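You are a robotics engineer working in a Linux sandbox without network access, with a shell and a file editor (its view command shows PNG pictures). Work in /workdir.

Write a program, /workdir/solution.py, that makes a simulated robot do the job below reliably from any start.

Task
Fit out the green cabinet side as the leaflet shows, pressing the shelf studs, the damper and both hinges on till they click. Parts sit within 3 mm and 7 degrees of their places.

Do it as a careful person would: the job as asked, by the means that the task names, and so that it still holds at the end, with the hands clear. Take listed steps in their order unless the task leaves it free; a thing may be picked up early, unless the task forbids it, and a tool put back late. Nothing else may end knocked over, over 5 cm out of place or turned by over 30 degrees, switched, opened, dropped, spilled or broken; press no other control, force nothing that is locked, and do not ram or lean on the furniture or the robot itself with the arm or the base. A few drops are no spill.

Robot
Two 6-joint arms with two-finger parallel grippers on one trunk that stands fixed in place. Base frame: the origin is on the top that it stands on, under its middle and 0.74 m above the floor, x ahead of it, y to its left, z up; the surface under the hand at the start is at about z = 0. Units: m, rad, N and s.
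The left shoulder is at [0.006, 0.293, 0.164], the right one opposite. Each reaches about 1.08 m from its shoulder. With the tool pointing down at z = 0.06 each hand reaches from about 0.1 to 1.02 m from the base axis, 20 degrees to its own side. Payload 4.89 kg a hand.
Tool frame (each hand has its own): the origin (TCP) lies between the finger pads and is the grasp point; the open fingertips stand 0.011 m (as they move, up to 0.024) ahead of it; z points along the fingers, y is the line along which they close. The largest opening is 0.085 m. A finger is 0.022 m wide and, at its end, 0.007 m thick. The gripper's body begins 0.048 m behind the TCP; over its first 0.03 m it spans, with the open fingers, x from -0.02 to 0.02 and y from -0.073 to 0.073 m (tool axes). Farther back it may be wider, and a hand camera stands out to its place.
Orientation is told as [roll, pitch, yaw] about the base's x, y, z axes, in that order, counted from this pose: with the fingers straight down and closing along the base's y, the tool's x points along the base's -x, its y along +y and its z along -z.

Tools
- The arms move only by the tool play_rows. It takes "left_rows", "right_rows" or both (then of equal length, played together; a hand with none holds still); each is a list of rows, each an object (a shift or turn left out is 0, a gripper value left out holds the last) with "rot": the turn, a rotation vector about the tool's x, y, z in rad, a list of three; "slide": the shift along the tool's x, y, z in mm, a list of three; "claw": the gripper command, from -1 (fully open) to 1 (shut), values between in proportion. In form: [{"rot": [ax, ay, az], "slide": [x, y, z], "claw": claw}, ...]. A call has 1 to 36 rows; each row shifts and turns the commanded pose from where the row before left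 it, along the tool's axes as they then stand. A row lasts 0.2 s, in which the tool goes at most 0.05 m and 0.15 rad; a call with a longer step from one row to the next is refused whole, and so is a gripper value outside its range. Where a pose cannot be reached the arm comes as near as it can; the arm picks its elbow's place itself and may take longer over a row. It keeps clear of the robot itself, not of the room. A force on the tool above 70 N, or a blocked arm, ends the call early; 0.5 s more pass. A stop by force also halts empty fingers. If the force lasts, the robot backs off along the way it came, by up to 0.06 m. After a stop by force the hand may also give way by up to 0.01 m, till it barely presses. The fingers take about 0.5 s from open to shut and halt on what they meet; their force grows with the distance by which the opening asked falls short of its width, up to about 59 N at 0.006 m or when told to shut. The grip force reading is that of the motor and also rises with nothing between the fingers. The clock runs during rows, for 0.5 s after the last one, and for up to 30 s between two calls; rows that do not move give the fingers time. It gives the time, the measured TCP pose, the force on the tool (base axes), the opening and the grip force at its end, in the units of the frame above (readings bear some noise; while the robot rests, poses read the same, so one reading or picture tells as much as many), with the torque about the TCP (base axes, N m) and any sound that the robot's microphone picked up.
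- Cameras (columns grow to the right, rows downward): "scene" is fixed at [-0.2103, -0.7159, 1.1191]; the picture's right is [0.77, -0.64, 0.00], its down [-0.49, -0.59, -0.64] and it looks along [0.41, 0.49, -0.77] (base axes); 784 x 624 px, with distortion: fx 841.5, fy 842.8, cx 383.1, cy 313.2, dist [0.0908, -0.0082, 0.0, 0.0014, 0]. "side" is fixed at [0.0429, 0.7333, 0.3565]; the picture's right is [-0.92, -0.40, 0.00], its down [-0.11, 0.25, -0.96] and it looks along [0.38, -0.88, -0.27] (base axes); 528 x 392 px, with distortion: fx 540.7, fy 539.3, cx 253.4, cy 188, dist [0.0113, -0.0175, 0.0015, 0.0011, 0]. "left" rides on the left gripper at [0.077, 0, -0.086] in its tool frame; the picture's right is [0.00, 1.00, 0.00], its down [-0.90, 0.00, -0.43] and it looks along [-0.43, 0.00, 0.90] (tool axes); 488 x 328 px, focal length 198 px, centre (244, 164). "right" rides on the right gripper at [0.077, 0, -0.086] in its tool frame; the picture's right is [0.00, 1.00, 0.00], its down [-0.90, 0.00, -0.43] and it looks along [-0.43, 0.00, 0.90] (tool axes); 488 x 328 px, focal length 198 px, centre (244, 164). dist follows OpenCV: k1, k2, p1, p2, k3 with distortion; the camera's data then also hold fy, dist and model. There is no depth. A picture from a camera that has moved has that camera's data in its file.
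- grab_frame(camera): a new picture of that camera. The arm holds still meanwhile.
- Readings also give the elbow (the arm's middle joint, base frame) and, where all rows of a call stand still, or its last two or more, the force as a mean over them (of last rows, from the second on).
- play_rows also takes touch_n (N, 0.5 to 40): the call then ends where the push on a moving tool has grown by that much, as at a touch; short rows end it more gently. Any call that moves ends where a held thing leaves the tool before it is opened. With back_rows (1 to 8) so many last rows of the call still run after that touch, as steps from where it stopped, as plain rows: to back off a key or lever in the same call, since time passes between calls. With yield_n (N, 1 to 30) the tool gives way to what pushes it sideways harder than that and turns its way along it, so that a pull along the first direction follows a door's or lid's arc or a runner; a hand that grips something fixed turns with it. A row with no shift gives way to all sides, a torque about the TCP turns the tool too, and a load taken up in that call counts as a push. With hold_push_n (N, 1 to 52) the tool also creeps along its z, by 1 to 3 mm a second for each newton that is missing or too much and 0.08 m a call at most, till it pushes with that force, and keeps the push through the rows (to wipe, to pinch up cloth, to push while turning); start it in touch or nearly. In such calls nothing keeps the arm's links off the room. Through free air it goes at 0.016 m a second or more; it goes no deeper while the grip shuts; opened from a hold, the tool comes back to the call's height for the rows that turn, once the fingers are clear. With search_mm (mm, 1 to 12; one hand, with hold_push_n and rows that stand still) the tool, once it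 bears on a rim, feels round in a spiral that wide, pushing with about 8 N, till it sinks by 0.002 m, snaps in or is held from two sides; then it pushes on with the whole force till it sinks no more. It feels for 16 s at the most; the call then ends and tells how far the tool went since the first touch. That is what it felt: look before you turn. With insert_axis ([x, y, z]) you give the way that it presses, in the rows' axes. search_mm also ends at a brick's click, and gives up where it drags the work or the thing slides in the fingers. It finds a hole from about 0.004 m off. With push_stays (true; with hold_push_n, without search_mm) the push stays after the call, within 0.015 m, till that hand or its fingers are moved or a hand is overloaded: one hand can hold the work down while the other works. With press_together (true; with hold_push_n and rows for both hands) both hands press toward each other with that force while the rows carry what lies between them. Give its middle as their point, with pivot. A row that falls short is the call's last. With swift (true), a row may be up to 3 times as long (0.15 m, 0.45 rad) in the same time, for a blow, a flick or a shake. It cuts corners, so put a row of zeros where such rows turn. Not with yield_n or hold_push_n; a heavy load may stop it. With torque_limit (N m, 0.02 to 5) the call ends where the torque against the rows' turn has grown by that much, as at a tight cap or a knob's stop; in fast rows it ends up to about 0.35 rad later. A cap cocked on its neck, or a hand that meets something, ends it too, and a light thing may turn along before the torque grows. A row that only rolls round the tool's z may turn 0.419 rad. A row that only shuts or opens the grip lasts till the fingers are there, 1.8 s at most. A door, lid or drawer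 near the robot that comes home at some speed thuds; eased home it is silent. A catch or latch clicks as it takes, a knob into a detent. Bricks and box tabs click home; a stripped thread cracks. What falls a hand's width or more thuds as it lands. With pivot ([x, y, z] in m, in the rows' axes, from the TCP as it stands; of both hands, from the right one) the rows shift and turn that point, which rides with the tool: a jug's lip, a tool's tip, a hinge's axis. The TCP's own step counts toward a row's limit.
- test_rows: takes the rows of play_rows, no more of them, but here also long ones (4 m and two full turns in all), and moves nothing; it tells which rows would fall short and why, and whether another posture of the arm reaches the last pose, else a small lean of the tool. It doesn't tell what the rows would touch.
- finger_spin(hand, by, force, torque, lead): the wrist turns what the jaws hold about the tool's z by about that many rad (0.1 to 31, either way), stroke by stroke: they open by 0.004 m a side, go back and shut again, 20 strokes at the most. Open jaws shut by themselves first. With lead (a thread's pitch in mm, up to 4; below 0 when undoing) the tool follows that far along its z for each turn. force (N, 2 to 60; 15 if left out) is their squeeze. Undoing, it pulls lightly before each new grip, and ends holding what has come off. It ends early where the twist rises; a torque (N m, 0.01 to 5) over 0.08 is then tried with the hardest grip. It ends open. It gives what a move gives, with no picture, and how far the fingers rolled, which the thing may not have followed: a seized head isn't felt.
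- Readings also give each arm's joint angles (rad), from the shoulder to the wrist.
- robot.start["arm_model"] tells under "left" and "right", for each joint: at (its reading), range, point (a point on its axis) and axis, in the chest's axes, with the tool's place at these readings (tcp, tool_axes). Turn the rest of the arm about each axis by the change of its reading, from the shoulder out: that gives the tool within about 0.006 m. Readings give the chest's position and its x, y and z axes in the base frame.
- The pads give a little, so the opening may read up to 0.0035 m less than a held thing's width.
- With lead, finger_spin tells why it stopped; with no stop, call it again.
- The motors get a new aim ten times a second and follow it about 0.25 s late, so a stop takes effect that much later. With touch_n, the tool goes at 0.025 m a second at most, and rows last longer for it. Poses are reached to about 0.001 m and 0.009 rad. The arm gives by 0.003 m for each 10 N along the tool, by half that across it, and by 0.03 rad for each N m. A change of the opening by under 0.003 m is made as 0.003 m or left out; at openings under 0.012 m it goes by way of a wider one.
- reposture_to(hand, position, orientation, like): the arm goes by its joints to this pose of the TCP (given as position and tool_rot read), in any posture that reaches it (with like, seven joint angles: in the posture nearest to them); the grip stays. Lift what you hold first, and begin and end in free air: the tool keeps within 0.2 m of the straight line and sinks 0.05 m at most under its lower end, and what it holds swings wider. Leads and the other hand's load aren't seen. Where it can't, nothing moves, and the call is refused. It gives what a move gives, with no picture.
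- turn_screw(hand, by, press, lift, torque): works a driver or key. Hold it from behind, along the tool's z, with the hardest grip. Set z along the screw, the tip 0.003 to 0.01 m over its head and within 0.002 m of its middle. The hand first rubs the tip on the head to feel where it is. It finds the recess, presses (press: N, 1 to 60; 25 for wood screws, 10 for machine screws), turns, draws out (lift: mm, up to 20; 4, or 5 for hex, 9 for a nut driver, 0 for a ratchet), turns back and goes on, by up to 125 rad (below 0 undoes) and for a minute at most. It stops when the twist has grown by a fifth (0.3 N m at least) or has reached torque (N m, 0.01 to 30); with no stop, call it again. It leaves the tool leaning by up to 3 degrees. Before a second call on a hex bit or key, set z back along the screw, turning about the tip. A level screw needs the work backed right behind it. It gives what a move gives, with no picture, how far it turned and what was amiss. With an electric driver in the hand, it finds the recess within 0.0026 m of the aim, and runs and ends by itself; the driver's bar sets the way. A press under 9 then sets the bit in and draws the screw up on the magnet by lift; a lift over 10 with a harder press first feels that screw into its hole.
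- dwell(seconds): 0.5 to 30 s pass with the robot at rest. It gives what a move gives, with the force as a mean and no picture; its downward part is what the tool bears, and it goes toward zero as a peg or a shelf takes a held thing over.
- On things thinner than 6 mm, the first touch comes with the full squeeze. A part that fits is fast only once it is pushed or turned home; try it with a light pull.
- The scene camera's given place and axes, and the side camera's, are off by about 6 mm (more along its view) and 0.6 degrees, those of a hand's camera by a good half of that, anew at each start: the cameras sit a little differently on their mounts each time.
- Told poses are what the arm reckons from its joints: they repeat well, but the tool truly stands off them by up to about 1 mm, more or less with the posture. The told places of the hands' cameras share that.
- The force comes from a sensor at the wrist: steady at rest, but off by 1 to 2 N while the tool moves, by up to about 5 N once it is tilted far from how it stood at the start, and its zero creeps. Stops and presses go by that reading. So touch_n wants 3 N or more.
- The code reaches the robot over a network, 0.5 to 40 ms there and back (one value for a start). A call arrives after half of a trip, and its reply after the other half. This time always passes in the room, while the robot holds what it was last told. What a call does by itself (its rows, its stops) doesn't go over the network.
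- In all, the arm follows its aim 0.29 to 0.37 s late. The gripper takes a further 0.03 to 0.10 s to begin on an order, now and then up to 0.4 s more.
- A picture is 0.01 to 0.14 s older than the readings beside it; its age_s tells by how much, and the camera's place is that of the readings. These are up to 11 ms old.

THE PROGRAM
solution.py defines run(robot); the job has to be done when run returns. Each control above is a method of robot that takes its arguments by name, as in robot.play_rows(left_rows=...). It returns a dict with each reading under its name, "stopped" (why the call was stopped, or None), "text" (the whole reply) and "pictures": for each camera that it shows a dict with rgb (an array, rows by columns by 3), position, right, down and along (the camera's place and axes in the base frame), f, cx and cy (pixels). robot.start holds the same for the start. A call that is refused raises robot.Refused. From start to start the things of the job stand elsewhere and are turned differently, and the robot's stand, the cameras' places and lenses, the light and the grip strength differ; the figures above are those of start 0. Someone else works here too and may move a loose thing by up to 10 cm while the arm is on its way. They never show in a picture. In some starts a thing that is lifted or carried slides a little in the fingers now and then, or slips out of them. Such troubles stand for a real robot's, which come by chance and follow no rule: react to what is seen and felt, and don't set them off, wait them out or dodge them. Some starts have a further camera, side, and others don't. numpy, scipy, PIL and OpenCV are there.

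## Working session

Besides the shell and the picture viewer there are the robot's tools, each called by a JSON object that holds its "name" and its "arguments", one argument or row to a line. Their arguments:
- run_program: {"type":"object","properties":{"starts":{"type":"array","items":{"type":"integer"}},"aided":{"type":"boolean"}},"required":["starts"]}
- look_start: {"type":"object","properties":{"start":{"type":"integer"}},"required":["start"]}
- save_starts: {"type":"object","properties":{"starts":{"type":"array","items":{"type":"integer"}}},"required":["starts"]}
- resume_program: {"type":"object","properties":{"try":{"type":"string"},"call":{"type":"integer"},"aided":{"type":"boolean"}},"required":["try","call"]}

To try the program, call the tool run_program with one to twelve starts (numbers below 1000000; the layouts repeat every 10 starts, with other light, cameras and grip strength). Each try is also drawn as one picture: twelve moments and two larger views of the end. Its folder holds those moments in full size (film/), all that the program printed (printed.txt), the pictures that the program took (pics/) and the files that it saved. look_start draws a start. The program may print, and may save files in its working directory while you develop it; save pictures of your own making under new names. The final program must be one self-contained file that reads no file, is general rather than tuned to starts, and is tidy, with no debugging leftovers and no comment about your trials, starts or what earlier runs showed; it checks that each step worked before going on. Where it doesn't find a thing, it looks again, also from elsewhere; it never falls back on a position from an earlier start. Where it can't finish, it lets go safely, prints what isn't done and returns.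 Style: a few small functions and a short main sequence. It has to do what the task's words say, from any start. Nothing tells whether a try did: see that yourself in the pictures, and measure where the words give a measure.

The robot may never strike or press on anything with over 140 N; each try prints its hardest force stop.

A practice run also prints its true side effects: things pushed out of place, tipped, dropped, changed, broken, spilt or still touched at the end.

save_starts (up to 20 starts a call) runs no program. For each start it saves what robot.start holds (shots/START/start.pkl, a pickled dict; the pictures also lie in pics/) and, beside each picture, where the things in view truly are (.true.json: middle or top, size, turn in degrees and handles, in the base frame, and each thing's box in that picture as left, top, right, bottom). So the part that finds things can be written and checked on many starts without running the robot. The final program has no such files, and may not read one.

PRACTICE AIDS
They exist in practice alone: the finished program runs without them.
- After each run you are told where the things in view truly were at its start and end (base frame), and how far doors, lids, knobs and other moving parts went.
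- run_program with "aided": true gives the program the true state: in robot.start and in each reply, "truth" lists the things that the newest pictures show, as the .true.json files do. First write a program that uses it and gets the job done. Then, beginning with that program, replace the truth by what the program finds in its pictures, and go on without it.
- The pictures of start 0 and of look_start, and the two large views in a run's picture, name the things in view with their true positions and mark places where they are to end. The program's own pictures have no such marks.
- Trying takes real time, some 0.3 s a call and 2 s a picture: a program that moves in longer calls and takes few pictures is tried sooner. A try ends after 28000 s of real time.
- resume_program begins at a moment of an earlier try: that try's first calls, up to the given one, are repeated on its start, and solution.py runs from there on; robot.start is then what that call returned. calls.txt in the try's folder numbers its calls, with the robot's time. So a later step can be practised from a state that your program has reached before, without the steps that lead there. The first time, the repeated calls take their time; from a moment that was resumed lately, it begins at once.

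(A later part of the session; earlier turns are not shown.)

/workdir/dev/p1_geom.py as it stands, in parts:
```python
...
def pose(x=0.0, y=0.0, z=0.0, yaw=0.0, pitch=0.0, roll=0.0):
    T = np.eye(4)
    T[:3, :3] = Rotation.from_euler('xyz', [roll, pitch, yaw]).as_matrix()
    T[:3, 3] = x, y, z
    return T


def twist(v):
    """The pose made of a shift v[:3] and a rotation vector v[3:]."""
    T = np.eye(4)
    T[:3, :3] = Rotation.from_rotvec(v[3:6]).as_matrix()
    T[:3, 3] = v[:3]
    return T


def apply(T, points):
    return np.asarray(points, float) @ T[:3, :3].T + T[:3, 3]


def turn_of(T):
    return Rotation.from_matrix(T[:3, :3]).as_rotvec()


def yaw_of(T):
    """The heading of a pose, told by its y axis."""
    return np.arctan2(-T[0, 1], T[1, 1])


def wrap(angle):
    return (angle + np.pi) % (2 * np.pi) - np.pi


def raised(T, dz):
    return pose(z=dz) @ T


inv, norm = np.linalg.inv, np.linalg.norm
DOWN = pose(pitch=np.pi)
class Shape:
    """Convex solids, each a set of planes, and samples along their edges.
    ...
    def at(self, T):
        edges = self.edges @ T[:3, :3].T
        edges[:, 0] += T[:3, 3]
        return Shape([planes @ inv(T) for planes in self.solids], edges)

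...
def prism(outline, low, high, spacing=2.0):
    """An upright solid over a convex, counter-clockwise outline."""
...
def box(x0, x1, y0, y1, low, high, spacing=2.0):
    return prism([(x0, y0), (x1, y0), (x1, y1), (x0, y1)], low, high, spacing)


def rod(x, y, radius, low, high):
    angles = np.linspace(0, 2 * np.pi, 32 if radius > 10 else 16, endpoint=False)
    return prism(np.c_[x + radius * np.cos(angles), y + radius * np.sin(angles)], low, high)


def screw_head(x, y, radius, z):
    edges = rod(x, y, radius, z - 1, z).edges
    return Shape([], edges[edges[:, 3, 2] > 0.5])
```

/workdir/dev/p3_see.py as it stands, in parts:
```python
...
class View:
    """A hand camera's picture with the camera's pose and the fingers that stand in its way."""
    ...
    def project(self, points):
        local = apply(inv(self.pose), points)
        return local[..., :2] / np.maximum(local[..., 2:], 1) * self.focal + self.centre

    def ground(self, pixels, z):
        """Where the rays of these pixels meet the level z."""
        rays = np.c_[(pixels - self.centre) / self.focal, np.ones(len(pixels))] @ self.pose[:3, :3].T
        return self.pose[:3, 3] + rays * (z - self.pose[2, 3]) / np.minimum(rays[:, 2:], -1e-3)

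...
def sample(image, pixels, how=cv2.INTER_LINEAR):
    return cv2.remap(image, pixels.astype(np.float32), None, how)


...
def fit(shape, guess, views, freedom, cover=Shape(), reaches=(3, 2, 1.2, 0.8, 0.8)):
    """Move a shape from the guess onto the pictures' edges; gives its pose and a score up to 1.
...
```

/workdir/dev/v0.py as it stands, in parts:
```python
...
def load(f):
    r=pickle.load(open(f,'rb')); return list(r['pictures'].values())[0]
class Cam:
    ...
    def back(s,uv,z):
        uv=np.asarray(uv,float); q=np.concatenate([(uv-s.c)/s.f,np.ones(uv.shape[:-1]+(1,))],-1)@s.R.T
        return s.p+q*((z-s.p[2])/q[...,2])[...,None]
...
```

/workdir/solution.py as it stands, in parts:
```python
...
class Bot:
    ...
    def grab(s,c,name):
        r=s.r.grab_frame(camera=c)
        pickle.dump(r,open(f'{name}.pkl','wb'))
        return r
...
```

View /workdir/view/a.png

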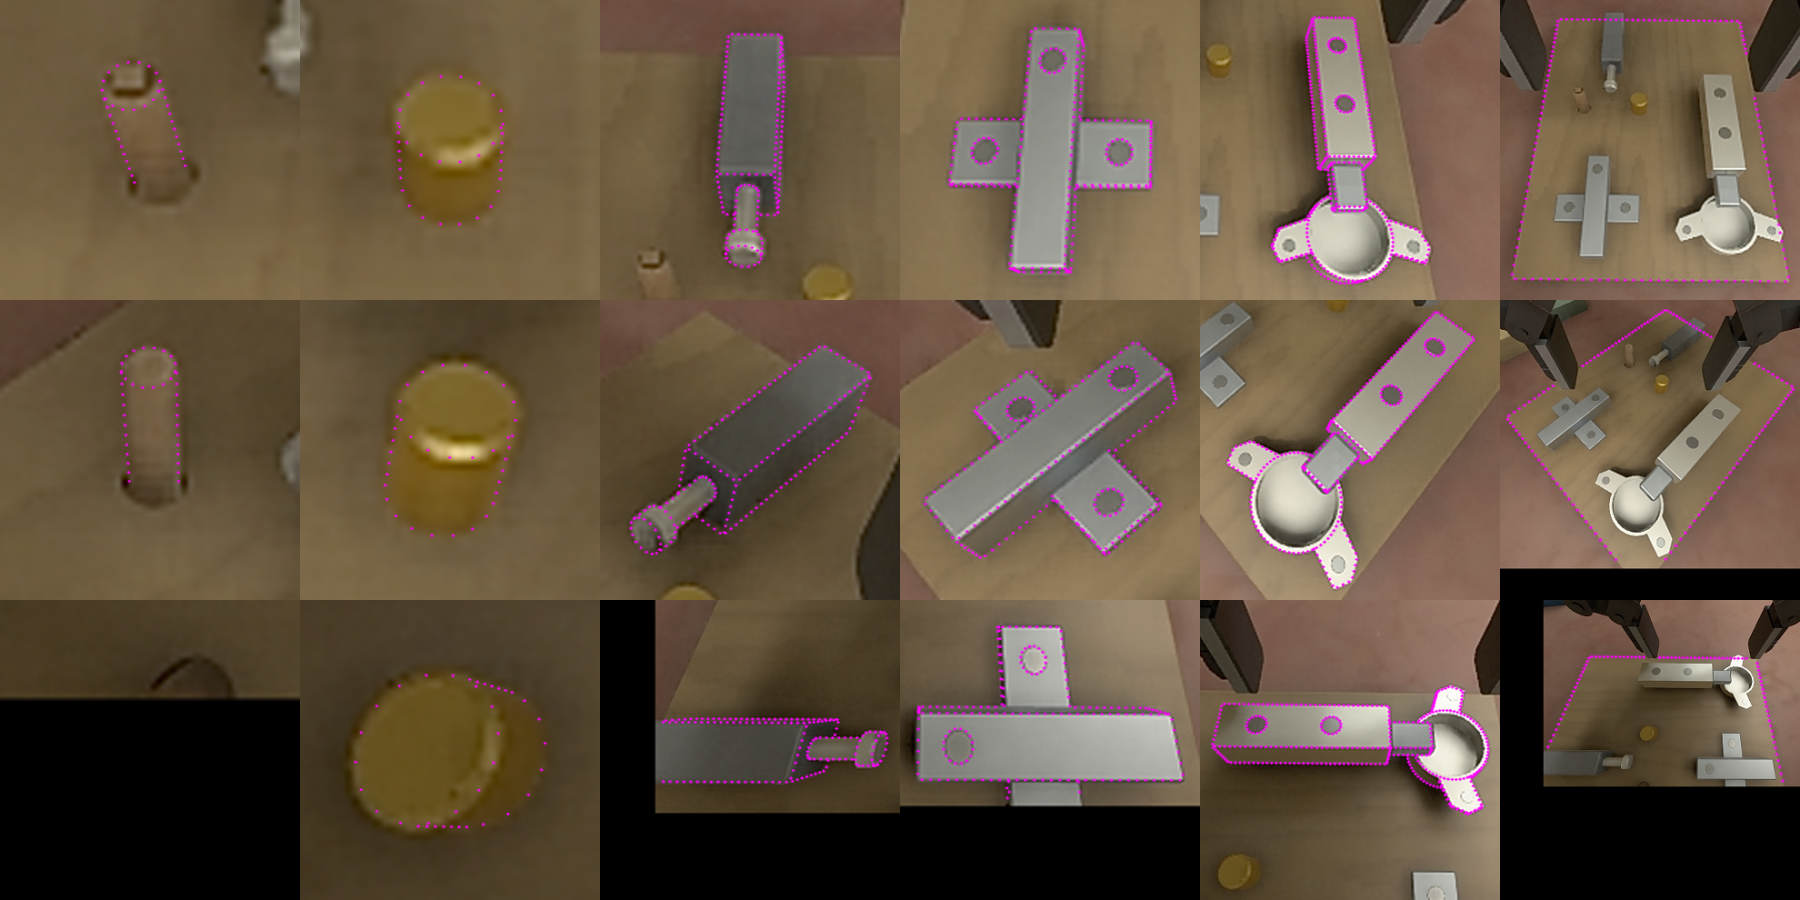

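```bash
cd /workdir/dev; cat > p2_kit.py <<'E'
# ---------------------------------------------------------------- the kit

@dataclass
class Kind:
    """A fitting. Its frame lies on the face it is mounted on, x toward the cabinet's back."""
    name: str
    shape: Shape
    width: float      # between the fingers
    top: float        # of the face that is pressed
    depth: float      # from first touch to home
    grip: float       # height of the TCP that holds it
    round: bool = False
    clicks: bool = False


DOWEL = Kind('dowel', rod(0, 0, 3.8, -11.7, 22.7), 8, 23, 12, 32, round=True)
STUD = Kind('shelf stud', rod(0, 0, 5.85, 0, 13.5) + rod(0, 0, 2.2, -8.7, 0),
            12, 14, 9, 27, round=True, clicks=True)
DAMPER = Kind('damper',
              box(-27.7, 23.7, -7.6, 7.6, 0, 16.6) + rod(-12, 0, 3.4, -10, 0) + rod(12, 0, 2.4, -10, 0)
              + (rod(-9.6, 0, 3, -43.6, -27.7) + rod(-9.6, 0, 4.7, -48.6, -43.6)).at(pose(pitch=np.pi / 2)),
              16, 17, 10, 27.5, clicks=True)
PLATE = Kind('hinge plate',
             box(-29.7, 31.4, -6.6, 6.6, 0, 14) + box(-8.7, 8.7, -26.5, 26.5, 0, 3.2)
             + rod(0, 16, 3.4, -10, 0) + rod(0, -16, 3.4, -10, 0) + rod(24, 0, 2.4, -10, 0)
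             + screw_head(22, 0, 3.5, 14.2) + screw_head(0, 18, 3.5, 3.5) + screw_head(0, -18, 3.5, 3.5),
             14, 14, 10, 29)
EAR = prism([(-68.8, 15), (-55.3, 15), (-59.8, 28.5), (-66.6, 31.7), (-72.6, 29)], -0.75, 0.75)
HINGE = Kind('hinge',
             box(-33.8, 35.8, -9.8, 9.8, 4.6, 21.2) + box(-52.4, -33.8, -6.2, 6.2, 6.6, 14)
             + rod(-62.3, 0, 17.4, -6, 6.3) + EAR.at(pose(z=5.3)) + EAR.at(pose(z=5.3, roll=np.pi))
             + screw_head(-10, 0, 4.1, 21.5) + screw_head(20, 0, 4.1, 21.5),
             20, 21, 9.5, 31, clicks=True)

PANEL_TOP, BOARD_TOP = 18.0, 16.0
HOLES = np.array([(x, y, 0.0) for x, y in (
    (0, 148), (0, -148), (0, 52), (-112, 52), (-128, -30), (-104, -30),
    (-120, 121), (-120, 89), (-96, 105), (-120, -121), (-120, -89), (-96, -105))])
BOARD_LENGTH = {'left': 150, 'right': 212}
# In the leaflet's order: kind, its board, its seat on that board, its place on the panel.
LEAFLET = [(DOWEL, 'left', (43, -50, 16), (0, 148)), (DOWEL, 'right', (12, 50, 16), (0, -148)),
           (STUD, 'right', (12, 8, 16), (0, 52)), (STUD, 'left', (43, -8, 16), (-112, 52)),
           (DAMPER, 'right', (72, 30, 16), (-116, -30)),
           (PLATE, 'right', (-64, 34, 16), (-120, -105)), (PLATE, 'left', (-33, -34, 16), (-120, 105)),
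           (HINGE, 'left', (19, 46, 22), (-120, 105)), (HINGE, 'right', (-12, -46, 22), (-120, -105))]


def board_shape(side):
    return box(-BOARD_LENGTH[side] / 2, BOARD_LENGTH[side] / 2, -82, 82, 0, BOARD_TOP, 5)


def fingertip(opening):
    """How far the fingertips stand ahead of the TCP."""
    return 23.7 - 12.7 * (opening / 85) ** 3


def finger_shape(opening):
    tip, half = fingertip(opening), opening / 2
    one = (box(-11, 11, half, half + 7.5, tip - 38, tip, 4)
           + box(-8, 8, half + 7, half + 15, tip - 40, tip - 6, 6)
           + box(-19, 19, half + 1, half + 34, tip - 90, tip - 38, 12))
    return one + one.at(pose(yaw=np.pi))


class Trouble(Exception):
    """A step did not work."""


E
cat > p4_find.py <<'E'
def dark_spots(view):
    """The middles of small dark spots on an even ground, in pixels."""
    green = view.rgb[..., 1]
    shade = cv2.GaussianBlur(green / (cv2.medianBlur(green.copy(), 31) + 1.0), (0, 0), 0.5)
    count, labels, stats, _ = cv2.connectedComponentsWithStats(np.uint8(shade < 0.65))
    spots = []
    for label in range(1, count):
        x, y, w, h, area = stats[label]
        if not 2 <= area < 400 or min(x, y, shade.shape[1] - x - w, shade.shape[0] - y - h) < 4:
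            continue
        window = np.s_[y - 4:y + h + 4, x - 4:x + w + 4]
        spot = cv2.dilate(np.uint8(labels[window] == label), np.ones((5, 5), np.uint8))
        ring = shade[window][cv2.dilate(spot, np.ones((3, 3), np.uint8)) > spot]
        if ring.min() > 0.78 * np.median(ring) and ring.max() < 1.25 * np.median(ring):
            m = cv2.moments(spot * np.clip(0.92 - shade[window] / np.median(ring), 1e-6, 0.6))
            spots.append((x - 4 + m['m10'] / m['m00'], y - 4 + m['m01'] / m['m00']))
    return np.array(spots).reshape(-1, 2)


def match_holes(view):
    """The panel's pose, if the picture shows most of its hole pattern."""
    spots = view.ground(dark_spots(view), PANEL_TOP) @ [1, 1j, 0]
    holes, best = HOLES @ [1, 1j, 0], (5.0, None)
    spans = spots[:, None] - spots
    for a, b in zip(*np.nonzero(np.triu(abs(holes[:, None] - holes)) > 120)):
        for i, j in zip(*np.nonzero(abs(abs(spans / (holes[a] - holes[b])) - 1) < 0.06)):
            turn = spans[i, j] / (holes[a] - holes[b])
            origin = spots[i] - turn * holes[a]
            misses = abs((origin + turn * holes)[:, None] - spots).min(1)
            hits = np.exp(-0.5 * (misses / 2) ** 2).sum()
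            if hits > best[0] + 1e-6:
                best = hits, pose(origin.real, origin.imag, PANEL_TOP, np.angle(turn))
    return best[1]


def solve_mount(views, panel):
    """The camera's true seat on the hand and the panel's pose, from the holes in several views."""
    spots = [dark_spots(view) for view in views]
    v = np.zeros(10)

    def holes_in(view, v):
        view.pose = view.told @ twist(v)
        return view.project(apply(panel @ pose(*v[6:]), HOLES))

    for limit in (9, 4, 1.5):
        pairs = []
        for view, found in zip(views, spots):
            view.pose = view.told @ twist(v)
            places = apply(panel @ pose(*v[6:]), HOLES)
            apart = norm(view.ground(found, places[0, 2])[:, None] - places, axis=2)
            near = apart.min(1) < limit
            pairs.append((view, apart.argmin(1)[near], found[near]))
        result = least_squares(
            lambda v: np.concatenate([(holes_in(view, v)[which] - found).ravel()
                                      for view, which, found in pairs] + [0.5 * v[8:9]]),
            v, x_scale='jac', loss='soft_l1', f_scale=0.4)
        v = result.x
    if sum(len(found) >= 3 for _, _, found in pairs) < 4 or np.median(abs(result.fun)) > 0.4:
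        raise Trouble('the camera could not be calibrated on the holes')
    return twist(v), panel @ pose(*v[6:])


def board_guesses(view, side, cell=2.5):
    """Likely poses of a board: where a rectangle of its size lies best on the picture's edges."""
    xs, ys = np.arange(-50, 750, cell), np.arange(-400, 400, cell) + view.pose[1, 3]
    grid = np.dstack([*np.meshgrid(xs, ys), np.full((len(ys), len(xs)), BOARD_TOP)])
    plan = cv2.GaussianBlur(sample(view.tones, view.project(grid)), (0, 0), 0.7)
    dx, dy = (cv2.Scharr(plan, cv2.CV_32F, *d, scale=1 / 32) for d in ((1, 0), (0, 1)))
    doubled = ((dx + 1j * dy) ** 2).sum(2) / ((dx * dx + dy * dy).sum(2) + view.grain ** 2)
    doubled *= cv2.erode(np.uint8(sample(view.tones, view.project(grid))[..., 0] > 1), np.ones((7, 7)))
    field = cv2.GaussianBlur(np.float32(np.dstack([doubled.real, doubled.imag])), (0, 0), 1)
    rim = board_shape(side).edges
    rim, half, guesses = Shape([], rim[rim[:, 3, 2] > 0.5]), int(140 / cell), []
    for yaw in np.arange(0, np.pi, 0.03):
        edges, stencil = rim.at(pose(yaw=yaw)).edges, np.zeros((2 * half + 1,) * 2 + (2,), np.float32)
        column, row = (np.round(edges[:, 0, :2] / cell).astype(int) + half).T
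        normal = (edges[:, 2] @ [1, 1j, 0]) ** 2
        stencil[row, column] = np.c_[normal.real, normal.imag]
        scores = cv2.matchTemplate(field, stencil, cv2.TM_CCORR)
        for _ in range(3):
            _, score, _, (i, j) = cv2.minMaxLoc(scores)
            guesses.append((score, pose(xs[i + half], ys[j + half], 0, yaw)))
            cv2.circle(scores, (i, j), 12, 0, -1)
    return [T @ pose(yaw=turn) for T in distinct(guesses, 8, 15) for turn in (0, np.pi)]


def distinct(scored, count, apart):
    """The best of some scored poses, leaving out those close to a better one."""
    kept = []
    for _, T in sorted(scored, key=lambda item: -item[0]):
        if len(kept) < count and all(norm((T - K)[:3] * [40, 40, 40, 1]) > apart for K in kept):
            kept.append(T)
    return kept


E
cat > p5_arm.py <<'E'
# ---------------------------------------------------------------- arms

WRIST_OFFSET = 133.0    # of the hand from the plane of its arm
CARRY = 100.0           # height of the TCP at which a held part clears the others


class Arm:
    def __init__(self, robot, side):
        self.robot, self.side, self.sign = robot, side, 1 if side == 'left' else -1
        self.reply = robot.start
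        self.foot = 1000 * np.array(robot.start['arm_model'][side]['point'][0][:2])
        self.correction = np.eye(4)     # of the camera's seat
        self.panel = None               # the panel's pose as this arm reckons it
        self.sounds = ''

    def read(self, name):
        return np.array(self.reply[f'{self.side}_{name}'], float)

    @property
    def tool(self):
        return pose(*1000 * self.read('position'), *self.read('tool_rot')[::-1]) @ DOWN

    @property
    def opening(self):
        return 1000 * float(self.read('gripper_width'))

    def play(self, rows, **options):
        """Play rows; tells whether they ran to their end."""
        try:
            self.reply = self.robot.play_rows(**{f'{self.side}_rows': rows}, **options)
        except self.robot.Refused as refusal:
            raise Trouble(f'a move was refused: {refusal}')
        self.sounds += str(self.reply.get('heard') or '')
        return not self.reply['stopped']

    def look(self):
        picture = self.robot.grab_frame(camera=self.side)['pictures'][self.side]
        return View(picture, self.correction, finger_shape(self.opening).at(self.tool))

    def rows_along(self, path):
        steps = [inv(a) @ b for a, b in zip([self.tool] + path, path)]
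        return [{'slide': step[:3, 3].tolist(), 'rot': turn_of(step).tolist()} for step in steps]

    def line(self, goal, step=45.0):
        start = self.tool
        shift, turn = goal[:3, 3] - start[:3, 3], turn_of(inv(start) @ goal)
        count = int(max(norm(shift) / step, norm(turn) / 0.14)) + 1
        return [pose(*shift * t) @ start @ twist(np.r_[0, 0, 0, turn * t])
                for t in np.arange(1, count + 1) / count]

    def polar(self, T):
        """A tool pose as distance from the arm's foot, heading of the arm, height, wrist turn, lean."""
        x, y = T[:2, 3] - self.foot
        distance = max(np.hypot(x, y), WRIST_OFFSET)
        heading = np.arctan2(y, x) + self.sign * np.arcsin(WRIST_OFFSET / distance)
        lean = turn_of(pose(yaw=-yaw_of(T)) @ T @ DOWN)
        return np.r_[distance, heading, T[2, 3], wrap(yaw_of(T) - heading), lean]

    def unpolar(self, v):
        bearing = v[1] - self.sign * np.arcsin(WRIST_OFFSET / v[0])
        x, y = self.foot + v[0] * np.array([np.cos(bearing), np.sin(bearing)])
        return pose(x, y, v[2], v[3] + v[1]) @ twist(np.r_[0, 0, 0, v[4:]]) @ DOWN

    def arc(self, *goals):
        """A path through the goals that goes round the arm's foot and keeps the wrist in its range."""
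        path = []
        for start, goal in zip((self.tool,) + goals, goals):
            a, b, count = self.polar(start), self.polar(goal), 1
            while True:
                leg = [self.unpolar(v) for v in np.linspace(a, b, count + 1)]
                steps = [inv(p) @ q for p, q in zip(leg, leg[1:])]
                excess = max(max(norm(s[:3, 3]) / 48, norm(turn_of(s)) / 0.145) for s in steps)
                if excess <= 1:
                    break
                count = int(count * excess) + 1
            path += leg[1:]
        return path

    def follow(self, path, opening=None):
        rows = self.rows_along(path) + [{}]
        if opening is not None:
            rows[0]['claw'] = 1 - opening / 42.5
        for first in range(0, len(rows), 36):
            if not self.play(rows[first:first + 36]):
                raise Trouble(f"the {self.side} arm was stopped: {self.reply['stopped']}")
        if norm((self.tool - path[-1])[:3, 3]) > 25:
            raise Trouble(f'the {self.side} arm fell short')

    def settle(self, goal, within=0.45):
        """Take out what the joints' play leaves over."""
        for _ in range(4):
            step = inv(self.tool) @ goal
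            miss, turn = (goal - self.tool)[:3, 3], turn_of(step)
            askew = norm(turn) > 0.009
            if norm(miss * [1, 1, 0.4]) < within and not askew:
                return
            gain = 1 if norm(miss) > 1.5 else 0.7
            self.follow(self.line(self.tool @ twist(np.r_[gain * step[:3, 3], turn * askew])))

    def set_opening(self, opening):
        self.play([{'claw': 1 - opening / 42.5}])

    def room(self, T, other):
        """How much room this arm has with its tool at T, from itself, the other arm's foot and the trunk."""
        wrist = T @ pose(z=-242)
        distance, heading, height, turn = self.polar(wrist)[:4]
        shoulder = self.foot + 138 * self.sign * np.array([np.sin(heading), -np.cos(heading)])
        hand = apply(T, [(85, 0, -90), (-55, 0, -105), (0, 45, -50), (0, -45, -50)])[:, :2]
        posts = np.array([self.foot, other.foot, shoulder, (0, 0)])
        stretch = np.hypot(np.sqrt(distance ** 2 - WRIST_OFFSET ** 2) - 100, height - 164)
        return min(distance - 225, 805 - stretch, 200 * (3.05 - abs(turn)),
                   norm(hand[:, None] - posts, axis=2).min() - 95)

    def park(self, behind=False):
        """Stand aside, or swing right back to let the other arm work near this one's foot."""
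        stops = [self.unpolar(np.r_[distance, self.sign * heading, 300, np.zeros(4)])
                 for distance, heading in ((340, 1.0), (340, 2.6), (500, 2.8))]
        goal = stops[2 if behind else 0]
        if norm((self.tool - goal)[:3, 3]) < 30:
            return
        if abs(self.polar(self.tool)[1]) > 2.3:
            stops = [goal] if behind else stops[1::-1]
        else:
            stops = [raised(self.tool, max(0, 130 - self.tool[2, 3]))] + stops[:3 if behind else 1]
        self.follow(self.arc(*stops))

    def travel(self, goal, opening=None):
        """Go over the things on the table to a pose."""
        if abs(self.polar(self.tool)[1]) > 2.3:
            self.park()
        over = [raised(T, CARRY - T[2, 3]) for T in (self.tool, goal) if T[2, 3] < CARRY - 5]
        self.follow(self.arc(*over, goal), opening)


E
cat > p6_job.py <<'E'
# ---------------------------------------------------------------- the job

FLAT = np.array([1, 1, 0, 0, 0, 0.02])


@dataclass
class Part:
    kind: Kind
    board: str
    seat: np.ndarray
    place: np.ndarray
    state: str = 'in its seat'


class Bench:
    def __init__(self, robot):
        self.arms = {side: Arm(robot, side) for side in ('left', 'right')}
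        self.parts = [Part(kind, side, pose(*seat), pose(*place)) for kind, side, seat, place in LEAFLET]
        self.boards = {}

    def other(self, arm):
        return self.arms['right' if arm.side == 'left' else 'left']

    def stock(self, side, without=None):
        return sum((part.kind.shape.at(part.seat) for part in self.parts
                    if part.board == side and part.state == 'in its seat' and part is not without), Shape())

    def go(self, arm, goal, opening=None):
        other = self.other(arm)
        if norm(goal[:2, 3] - other.foot) < 400 and goal[1, 3] * other.sign > 130:
            other.park(behind=True)
        elif abs(other.polar(other.tool)[1]) < 2.3:
            other.park()
        arm.travel(goal, opening)


def find_panel(bench, arm):
    for x, y, yaw in ((400, -50, 0), (330, -50, 0), (380, 80, 0), (380, -180, 0), (400, 0, 1.2)):
        bench.go(arm, pose(x, y, 230, yaw, 0.25) @ DOWN, 85)
        panel = match_holes(arm.look())
        if panel is not None:
            return panel
    raise Trouble('the cabinet side was not found')


def calibrate(bench, arm, panel):
    views = []
    for stand in ((-50, 0, 150), (-95, 0, 130, 1.2), (-85, 60 * arm.sign, 100), (-95, 0, 130, -1.2),
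                  (-70, 60 * arm.sign, 130, 0, 0, -0.4 * arm.sign), (-60, 0, 110, 0, 0.4)):
        bench.go(arm, panel @ pose(z=-PANEL_TOP) @ pose(*stand) @ DOWN, 85)
        views.append(arm.look())
    arm.correction, arm.panel = solve_mount(views, panel)


def find_board(bench, side):
    arm, shape = bench.arms[side], board_shape(side) + bench.stock(side)
    middle = 230 if side == 'left' else -380
    for x, y in ((390, 0), (390, 100), (390, -100)):
        bench.go(arm, pose(x, middle + y, 280, 1.5 * arm.sign, 0.1) @ DOWN, 85)
        view = arm.look()
        found, score = max((fit(shape, guess, [view], 6 * FLAT, reaches=(2, 1.2, 0.8))
                            for guess in board_guesses(view, side)), key=lambda item: item[1])
        note('board', side, found, score)
        if score > 0.5:
            bench.boards[side] = found
            return
    raise Trouble(f'the {side} board was not found')


def choose_grasp(bench, part, where):
    kind, options = part.kind, []
    around = bench.stock(part.board, part).at(bench.boards[part.board])
    fingers = finger_shape(kind.width + 11)
    for arm in bench.arms.values():
        for turn in np.arange(-np.pi, np.pi - 0.01, np.pi / 12 if kind.round else np.pi):
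            tool = where @ pose(z=kind.grip, yaw=turn) @ DOWN
            room = min(arm.room(T, bench.other(arm)) for T in (tool, raised(tool, 60)))
            gap = fingers.at(tool).distance(around.points).min() if around.solids else 9
            cost = 10 * max(0, 20 - room) + 30 * max(0, 4.5 - gap) + 10 * abs(turn) + 50 * (arm.side != part.board)
            options.append((cost, room, gap, arm, turn))
    best = min(options, key=lambda option: option[0])
    note('grasp', best[:3], best[3].side, best[4])
    return best[3:]


def pick(bench, part):
    kind = part.kind
    arm, turn = choose_grasp(bench, part, bench.boards[part.board] @ part.seat)
    seat = part.seat @ pose(yaw=turn * kind.round)
    hold = pose(z=kind.grip, yaw=turn * (not kind.round)) @ DOWN
    bench.go(arm, raised(bench.boards[part.board] @ seat @ hold, 35), 50)
    view = arm.look()
    board, score = fit(board_shape(part.board) + bench.stock(part.board), bench.boards[part.board], [view], 5 * FLAT, reaches=(6, 4, 2, 1.2, 0.8))
    note('board near', board, score)
    if score < 0.55:
        raise Trouble('the board has moved')
    bench.boards[part.board] = board
    cover = (board_shape(part.board) + bench.stock(part.board, part)).at(board)
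    where, score = fit(kind.shape, board @ seat, [view], [0.5, 0.5, 0, 0, 0, 0.02 * (not kind.round)], cover, (1.5, 1, 0.8))
    note('part', inv(board @ seat) @ where, score)
    arm.follow(arm.line(raised(where @ hold, 18), 15), kind.width + 11)
    arm.settle(raised(where @ hold, 18), 1.0)
    arm.follow(arm.line(where @ hold, 10))
    arm.settle(where @ hold, 0.7)
    arm.set_opening(0)
    if abs(arm.opening - kind.width) > 3.5:
        raise Trouble('grasp missed')
    grip = inv(arm.tool) @ where
    grip = pose(grip[0, 3], 0, grip[2, 3]) @ twist(np.r_[0, 0, 0, turn_of(inv(hold))])
    in_hand(arm, kind, grip, 'gripped', cover)
    part.state = 'held'
    arm.follow(arm.line(raised(arm.tool, CARRY - arm.tool[2, 3]), 10))
    return arm, grip


def in_hand(arm, kind, grip, tag, cover=Shape()):
    seen, score = fit(kind.shape, arm.tool @ grip, [arm.look()], [2, 0.5, 2, 0, 0.05, 0.005], cover)
    note('in hand', tag, inv(arm.tool @ grip) @ seen, score, grip)
    return inv(arm.tool) @ seen


def back_off(arm, opening):
    arm.set_opening(opening)
    arm.play([{'slide': [0, 0, -15]}] * 3)


def insert(bench, arm, part, grip):
    kind = part.kind
    home = arm.panel @ part.place @ inv(grip)
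    bench.go(arm, raised(home, kind.depth + 12))
    in_hand(arm, kind, grip, 'over')
    arm.follow(arm.line(raised(home, kind.depth + 3)))
    arm.settle(raised(home, kind.depth + 3))
    arm.sounds = ''
    arm.play(arm.rows_along(arm.line(raised(arm.tool, -kind.depth - 4), 2.5)), touch_n=8)
    note('touch', arm.tool - home, arm.reply['stopped'])
    if kind.depth - 2 < (arm.tool - home)[2, 3]:
        arm.play([{}] * 3, hold_push_n=10)
        note('lean', arm.tool - home, arm.reply['stopped'])
    if kind.depth - 2 < (arm.tool - home)[2, 3]:
        arm.play([{}] * 3, hold_push_n=15, search_mm=4)
        note('search', arm.tool - home, arm.reply['text'].split('chest axes')[1])
    arm.play([{}] * 4, hold_push_n=18)
    note('push', arm.tool - home, arm.sounds)
    back_off(arm, kind.width + 11)
    part.state = 'set'


def press(arm, part):
    kind = part.kind
    home = arm.panel @ part.place @ pose(z=kind.top + fingertip(0)) @ DOWN
    if abs(wrap(yaw_of(arm.tool) - yaw_of(home))) > 2:
        home = home @ pose(yaw=np.pi)
    arm.follow(arm.line(raised(home, 20)), 0)
    arm.settle(raised(home, 12), 0.8)
    arm.play(arm.rows_along(arm.line(raised(arm.tool, -15), 4)), touch_n=5)
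    note('top', arm.tool - home, arm.reply['stopped'])
    for force in (30, 50):
        arm.play([{}] * 4, hold_push_n=force)
        note('press', force, arm.tool - home, arm.read('wrist_force'), arm.sounds)
        if 'snap' in arm.sounds:
            break
    arm.play([{'slide': [0, 0, -15]}] * 3)


def run(robot):
    bench = Bench(robot)
    for arm in bench.arms.values():
        arm.follow(arm.line(raised(arm.tool, max(0, 330 - arm.tool[2, 3]))))
    panel = find_panel(bench, bench.arms['left'])
    for side in ('left', 'right'):
        calibrate(bench, bench.arms[side], panel)
        note('cal', side, bench.arms[side].correction, bench.arms[side].panel)
        find_board(bench, side)
    for part in bench.parts:
        for attempt in range(2):
            note('=====', part.kind.name, part.board)
            try:
                arm, grip = pick(bench, part)
                insert(bench, arm, part, grip)
                if 'snap' not in arm.sounds and part.kind is not PLATE:
                    press(arm, part)
                arm.follow(arm.line(raised(arm.tool, 85 - arm.tool[2, 3])), 60)
                home = arm.panel @ part.place
                seen, score = fit(part.kind.shape, home, [arm.look()], [1, 1, 1, 0.03, 0.03, 0.03], box(-200, 200, -200, 200, -20, 0, 400).at(arm.panel))
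                note('seated', inv(home) @ seen, score)
                break
            except Trouble as trouble:
                note('TROUBLE', trouble)
                for arm in bench.arms.values():
                    if arm.tool[2, 3] < 200:
                        arm.look()
                        arm.follow(arm.line(raised(arm.tool, 60)), 85)
                        arm.look()
                if part.state != 'in its seat':
                    break
                find_board(bench, part.board)
E
cat > tail.py <<'E'


# ---- development logging
import pickle as _pk, time as _tm
_LOG = []
_STATE = {'n': 0, 'truth': None, 't': 0}
def _fmt(a):
    if isinstance(a, np.ndarray) and a.shape == (4, 4):
        s = str(a[:3, 3].round(1).tolist())
        return s + (' r' + str(np.degrees(turn_of(a)).round(1).tolist()) if a[3, 3] == 1 else '')
    if isinstance(a, (float, np.floating)): return '%.2f' % a
    if isinstance(a, np.ndarray): return str(a.round(2).tolist())
    if isinstance(a, (tuple, list)): return '(' + ' '.join(map(_fmt, a)) + ')'
    return str(a).replace('the force on the tool changed by as much as was asked', 'TOUCH')[:400]
def note(*a):
    print('[%d %.0fs]' % (_STATE['n'], _STATE['t']), *map(_fmt, a))
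    _LOG.append(('note', _STATE['n'], [x if isinstance(x, (np.ndarray, str, float, int)) else str(x) for x in a]))
_look = Arm.look
def _logged_look(self):
    v = _look(self)
    _LOG.append(('look', _STATE['n'], self.side, self.tool, self.opening, self.correction, self.panel, _STATE['truth']))
    return v
Arm.look = _logged_look
class _Spy:
    def __init__(s, r): s._r = r; s.start = r.start; s.Refused = r.Refused
    def __getattr__(s, name):
        def call(**k):
            r = getattr(s._r, name)(**k); _STATE['n'] += 1
            if name == 'grab_frame': _STATE['truth'] = r.get('truth')
            else:
                _STATE['t'] = r.get('time_s', _STATE['t'])
                _LOG.append(('call', _STATE['n'], name, k, r['text']))
                if r.get('heard'): note('heard', r['heard'])
            return r
        return call
_run = run
def run(robot):
    t = _tm.time()
    try: _run(_Spy(robot))
    finally:
        _pk.dump(_LOG, open('log.pkl', 'wb')); print('real', round(_tm.time() - t), 'cpu', round(_tm.process_time()))
E
cat > build.sh <<'E'
#!/bin/bash
cd /workdir/dev; cat p1_geom.py p2_kit.py p3_see.py p4_find.py p5_arm.py p6_job.py > full.py; cat full.py tail.py > ../solution.py; python3 -c "import sys; sys.path.insert(0,'..'); import solution" && wc -l full.py
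E
chmod +x build.sh; ./build.sh; cat > t1.py <<'E'
import sys,time; sys.path.insert(0,'..')
from solution import *
import solution,v0,pickle
class R: start=pickle.load(open('../shots/0/start.pkl','rb'))
b=Bench(R)
v=View(R.start['pictures']['right'],np.eye(4),finger_shape(85).at(b.arms['right'].tool))
t=time.time(); G=board_guesses(v,'right'); print(time.time()-t)
for g in G: note(g,*fit(board_shape('right')+b.stock('right'),g,[v],6*FLAT,reaches=(2,1.2,.8)))
print(time.time()-t)
v=View(v0.load('../runs/003_start0/panel_high.pkl'),np.eye(4),Shape()); note(len(dark_spots(v)),match_holes(v))
import glob
note(*solve_mount([View(v0.load(f),np.eye(4),Shape()) for f in sorted(glob.glob('../runs/004_start0/cal*.pkl'))],match_holes(v)))
E
python3 t1.py
```

```text
715 full.py
0.6402089595794678
[0 0s] [410.0, -423.7, 0.0] r[0.0, 0.0, 6.9] [410.4, -424.9, 0.0] r[0.0, 0.0, 6.5] 0.78
[0 0s] [410.0, -423.7, 0.0] r[-0.0, -0.0, -173.1] [410.5, -424.6, 0.0] r[-0.0, -0.0, -173.5] 0.27
[0 0s] [415.0, -416.2, 0.0] r[0.0, 0.0, 178.8] [416.8, -418.0, 0.0] r[0.0, 0.0, 179.2] 0.18
[0 0s] [415.0, -416.2, 0.0] r[0.0, 0.0, -1.2] [414.7, -416.7, 0.0] r[0.0, 0.0, 0.3] 0.33
[0 0s] [442.5, -421.2, 0.0] r[0.0, 0.0, 6.9] [441.6, -421.3, 0.0] r[0.0, 0.0, 6.4] 0.32
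[0 0s] [442.5, -421.2, 0.0] r[-0.0, -0.0, -173.1] [443.2, -421.1, 0.0] r[-0.0, -0.0, -173.2] 0.30
[0 0s] [360.0, -138.7, 0.0] r[0.0, 0.0, 89.4] [359.2, -137.2, 0.0] r[0.0, 0.0, 89.9] 0.10
[0 0s] [360.0, -138.7, 0.0] r[-0.0, -0.0, -90.6] [359.2, -137.5, 0.0] r[-0.0, -0.0, -90.1] 0.09
[0 0s] [550.0, -178.7, 0.0] r[0.0, 0.0, 178.8] [548.0, -178.6, 0.0] r[0.0, 0.0, 178.7] 0.25
[0 0s] [550.0, -178.7, 0.0] r[0.0, 0.0, -1.2] [547.4, -177.7, 0.0] r[0.0, 0.0, -0.3] 0.19
[0 0s] [415.0, -468.7, 0.0] r[0.0, 0.0, 5.2] [415.0, -467.4, 0.0] r[0.0, 0.0, 5.8] 0.26
[0 0s] [415.0, -468.7, 0.0] r[-0.0, -0.0, -174.8] [415.2, -468.9, 0.0] r[-0.0, -0.0, -174.7] 0.18
[0 0s] [550.0, -178.7, 0.0] r[0.0, 0.0, 0.0] [547.4, -177.6, 0.0] r[0.0, 0.0, 0.0] 0.19
[0 0s] [550.0, -178.7, 0.0] r[0.0, 0.0, 180.0] [548.2, -179.7, 0.0] r[-0.0, -0.0, -179.9] 0.25
[0 0s] [437.5, -446.2, 0.0] r[0.0, 0.0, 96.3] [437.3, -447.0, 0.0] r[0.0, 0.0, 96.6] 0.16
[0 0s] [437.5, -446.2, 0.0] r[0.0, 0.0, -83.7] [436.7, -446.0, 0.0] r[0.0, 0.0, -83.6] 0.22
1.204643964767456
[0 0s] 26 [404.6, -79.9, 18.0] r[0.0, 0.0, -0.2]
[0 0s] [3.5, -0.1, 0.7] r[0.1, -0.4, -0.2] [406.7, -80.0, 18.3] r[0.0, 0.0, 0.0]
```

{"name": "run_program", "arguments": {
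  "starts": [1,5],
  "aided": true
}}

```text
start 1: the program ran to its end; ended at 380 s after 260 calls; force stops 0; side effects: none; picture: runs/008_start1/film.png
truly, at the start (base frame, m): hinge plate middle [0.225, 0.229, 0.018], turned -83.0 degrees; beech dowel middle [0.301, 0.223, 0.022], turned -83.0 degrees; hinge plate middle [0.174, -0.339, 0.018], turned -86.0 degrees; beech dowel middle [0.248, -0.318, 0.022], turned -86.0 degrees; cabinet hinge middle [0.243, 0.312, 0.03], turned -83.0 degrees; shelf stud middle [0.296, 0.264, 0.019], turned -83.0 degrees; cabinet hinge middle [0.209, -0.417, 0.03], turned -86.0 degrees; shelf stud middle [0.251, -0.36, 0.019], turned -86.0 degrees; door damper middle [0.297, -0.335, 0.02], turned -86.0 degrees; leaflet middle [0.628, -0.017, 0.133], turned -84.0 degrees; screw box middle [0.68, -0.64, 0.024], turned -73.0 degrees
truly, at the end (base frame, m): hinge plate middle [0.288, 0.025, 0.02], turned -90.0 degrees; beech dowel middle [0.408, 0.068, 0.025], turned -90.0 degrees; hinge plate middle [0.288, -0.185, 0.02], turned -90.0 degrees; beech dowel middle [0.408, -0.229, 0.026], turned -60.0 degrees; cabinet hinge middle [0.265, 0.025, 0.026], turned -90.0 degrees; shelf stud middle [0.295, -0.028, 0.021], turned -90.0 degrees; cabinet hinge middle [0.265, -0.185, 0.026], turned -90.0 degrees; shelf stud middle [0.407, -0.028, 0.021], turned -104.0 degrees; door damper middle [0.279, -0.11, 0.022], turned -90.0 degrees; fittings board middle [0.24, -0.369, 0.018], turned -86.0 degrees; leaflet middle [0.599, -0.367, 0.133], turned -85.0 degrees
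, 267.2, 0.0] r[0.0, 0.0, 6.8] 0.70
[186 250s] part [-0.2, 0.0, 0.0] r[0.0, 0.0, 0.2] 0.75
[191 255s] in hand gripped [-0.0, 0.5, 0.4] r[-0.0, -0.1, -0.0] 0.62 [0.6, 0.0, 28.9] r[-0.0, -180.0, -0.0]
[194 259s] in hand over [1.3, 0.4, 0.5] r[-0.0, -3.1, -0.2] 0.68 [0.6, 0.0, 28.9] r[-0.0, -180.0, -0.0]
[196 262s] touch [-0.2, -0.5, 0.5] None
[197 263s] push [-0.3, -0.6, 0.2] 
[201 267s] seated [-0.5, 0.0, -0.1] r[-0.0, -0.4, -0.3] 0.78
[201 267s] ===== hinge left
[201 267s] grasp (50.00 72.46 9) right 0.00
[205 288s] board near [251.6, 266.9, 0.0] r[0.0, 0.0, 6.8] 0.80
[205 288s] part [0.1, 0.1, 0.0] r[0.0, 0.0, 0.1] 0.81
[211 293s] in hand gripped [-0.0, 0.1, 1.0] r[0.0, 0.1, 0.0] 0.77 [0.2, 0.0, 30.9] r[-0.0, -180.0, -0.0]
[214 297s] in hand over [-0.4, -0.1, 1.1] r[-0.0, -0.1, -0.0] 0.77 [0.2, 0.0, 30.9] r[-0.0, -180.0, -0.0]
[216 301s] touch [-0.0, 0.5, 0.4] stopped in row 6 (right hand): TOUCH; the commanded pose now lies on the row's line, as far along as the tool got
[217 302s] push [0.3, 0.6, 0.2] 
[223 310s] top [0.6, 0.4, 0.6] stopped in row 4 (right hand): TOUCH; the commanded pose now lies on the row's line, as far along as the tool got
[224 311s] press 30 [0.8, 0.5, 0.2] [-4.5, -6.4, 29.3] 
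[225 312s] heard snap
[225 312s] press 50 [0.3, 0.2, -0.9] [-8.1, -10.9, 47.9] snap
[228 315s] seated [-0.1, 0.0, 0.2] r[-0.1, 0.2, -0.1] 0.82
[228 315s] ===== hinge right
[228 315s] grasp (81.42 20.51 9) left -3.14
[234 339s] board near [239.9, -368.0, 0.0] r[0.0, 0.0, 3.5] 0.71
[234 339s] part [0.0, 0.0, 0.0] r[0.0, 0.0, -0.1] 0.69
[239 345s] in hand gripped [0.3, 0.9, 0.8] r[0.0, -1.1, -0.1] 0.67 [0.5, 0.0, 30.9] r[-180.0, -0.0, 0.0]
[242 349s] in hand over [2.2, 0.8, 3.1] r[0.0, 1.3, 0.1] 0.30 [0.5, 0.0, 30.9] r[-180.0, -0.0, 0.0]
[248 355s] touch [-0.7, -0.4, 11.2] stopped in row 3 (left hand): TOUCH; the commanded pose now lies on the row's line, as far along as the tool got
[249 356s] lean [-0.3, -0.5, 8.5] None
[250 368s] search [0.6, -1.9, 6.0] : [[1.0, 0.0, 0.0], [0.0, 1.0, 0.0], [0.0, 0.0, 1.0]]
stopped in row 3 (left hand): it sank and bears again, or is held from two sides; the commanded pose is now the measured one
[251 370s] push [0.9, -1.8, 4.8] 
[256 377s] top [0.1, -0.9, 1.7] stopped in row 4 (left hand): TOUCH; the commanded pose now lies on the row's line, as far along as the tool got
[257 378s] heard snap
[257 378s] press 30 [-0.0, -0.7, 0.5] [-4.8, 8.2, 28.4] snap
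[260 380s] seated [1.0, -0.4, 0.4] r[-0.1, 0.5, 0.3] 0.67
real 301 cpu 6

start 5: the program ran to its end; ended at 344 s after 251 calls; force stops 0; side effects: none; picture: runs/008_start5/film.png
truly, at the start (base frame, m): hinge plate middle [0.146, 0.149, 0.018], turned -57.0 degrees; beech dowel middle [0.218, 0.176, 0.022], turned -57.0 degrees; hinge plate middle [0.262, -0.423, 0.018], turned -73.0 degrees; beech dowel middle [0.329, -0.386, 0.022], turned -73.0 degrees; cabinet hinge middle [0.128, 0.232, 0.03], turned -57.0 degrees; shelf stud middle [0.196, 0.212, 0.019], turned -57.0 degrees; cabinet hinge middle [0.313, -0.492, 0.03], turned -73.0 degrees; shelf stud middle [0.341, -0.427, 0.019], turned -73.0 degrees; door damper middle [0.38, -0.392, 0.02], turned -73.0 degrees; leaflet middle [0.644, -0.059, 0.133], turned -86.0 degrees
truly, at the end (base frame, m): hinge plate middle [0.288, 0.025, 0.02], turned -90.0 degrees; beech dowel middle [0.407, 0.068, 0.023], turned -90.0 degrees; hinge plate middle [0.288, -0.185, 0.02], turned -90.0 degrees; beech dowel middle [0.408, -0.227, 0.028], turned -59.0 degrees; cabinet hinge middle [0.265, 0.025, 0.026], turned -90.0 degrees; shelf stud middle [0.295, -0.028, 0.021], turned -90.0 degrees; cabinet hinge middle [0.265, -0.185, 0.026], turned -90.0 degrees; shelf stud middle [0.407, -0.028, 0.021], turned -105.0 degrees; door damper middle [0.279, -0.11, 0.022], turned -90.0 degrees; fittings board middle [0.332, -0.437, 0.018], turned -73.0 degrees; leaflet middle [0.66, -0.154, 0.133], turned -90.0 degrees; fittings board middle [0.154, 0.196, 0.018], turned -58.0 degrees
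 [-0.2, -0.5, -0.2] 
[183 246s] seated [-0.4, 0.3, -0.3] r[-0.2, 0.1, 0.3] 0.72
[183 246s] ===== hinge plate left
[183 246s] grasp (0.00 32.12 20.80) left 0.00
[185 249s] board near [155.2, 196.2, 0.0] r[0.0, 0.0, 32.6] 0.69
[185 249s] part [-0.2, -0.1, 0.0] r[0.0, 0.0, 0.2] 0.71
[189 253s] in hand gripped [0.7, 0.3, 1.2] r[0.0, -2.4, -0.1] 0.68 [-0.0, 0.0, 29.2] r[-0.0, -180.0, -0.0]
[192 257s] in hand over [0.5, 0.8, 1.2] r[0.0, -2.9, -0.1] 0.67 [-0.0, 0.0, 29.2] r[-0.0, -180.0, -0.0]
[196 262s] touch [0.5, -0.3, -0.6] None
[197 263s] push [0.5, -0.3, -0.8] 
[201 267s] seated [-0.3, 0.3, 0.1] r[0.1, -0.3, -0.0] 0.69
[201 267s] ===== hinge left
[201 267s] grasp (50.00 55.31 9) right 0.00
[205 287s] board near [155.0, 195.5, 0.0] r[0.0, 0.0, 32.4] 0.75
[205 287s] part [-0.1, -0.0, 0.0] r[0.0, 0.0, 0.0] 0.76
[209 290s] in hand gripped [0.4, -0.0, -0.3] r[0.0, 0.1, -0.2] 0.71 [-0.5, 0.0, 30.5] r[-0.0, -180.0, -0.0]
[212 294s] in hand over [-0.2, 0.0, -0.3] r[-0.0, 0.7, -0.2] 0.68 [-0.5, 0.0, 30.5] r[-0.0, -180.0, -0.0]
[215 299s] touch [-0.2, 0.1, 1.9] stopped in row 6 (right hand): TOUCH; the commanded pose now lies on the row's line, as far along as the tool got
[216 300s] push [0.0, 0.4, 1.6] 
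[222 308s] top [0.0, 0.5, 1.4] stopped in row 4 (right hand): TOUCH; the commanded pose now lies on the row's line, as far along as the tool got
[223 309s] press 30 [0.1, 0.6, 1.0] [-3.3, -5.5, 28.2] 
[224 311s] heard snap
[224 311s] press 50 [-0.2, 0.3, 0.1] [-10.3, -11.7, 50.0] snap
[227 313s] seated [0.1, 0.1, 0.3] r[-0.0, 0.5, -0.2] 0.75
[227 313s] ===== hinge right
[227 313s] grasp (0.00 56.27 9) right 0.00
[229 318s] board near [331.3, -437.0, 0.0] r[0.0, 0.0, 16.9] 0.76
[229 318s] part [-0.1, -0.0, 0.0] r[0.0, 0.0, 0.1] 0.75
[233 321s] in hand gripped [0.1, 0.1, -0.4] r[-0.0, 0.6, 0.0] 0.67 [-0.3, 0.0, 31.5] r[-0.0, -180.0, -0.0]
[236 326s] in hand over [0.1, -0.0, -0.2] r[0.0, 0.5, 0.1] 0.65 [-0.3, 0.0, 31.5] r[-0.0, -180.0, -0.0]
[240 331s] touch [0.2, 0.2, 1.5] stopped in row 6 (right hand): TOUCH; the commanded pose now lies on the row's line, as far along as the tool got
[241 332s] push [0.2, 0.1, 1.2] 
[246 339s] top [-0.1, 0.2, 1.3] stopped in row 4 (right hand): TOUCH; the commanded pose now lies on the row's line, as far along as the tool got
[247 340s] press 30 [0.3, 0.5, 1.0] [-5.8, -3.0, 29.4] 
[248 342s] heard snap
[248 342s] press 50 [0.1, 0.0, 0.0] [-12.4, -6.3, 47.5] snap
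[251 344s] seated [-0.2, 0.2, 0.4] r[0.2, 0.3, 0.1] 0.74
real 263 cpu 6
```

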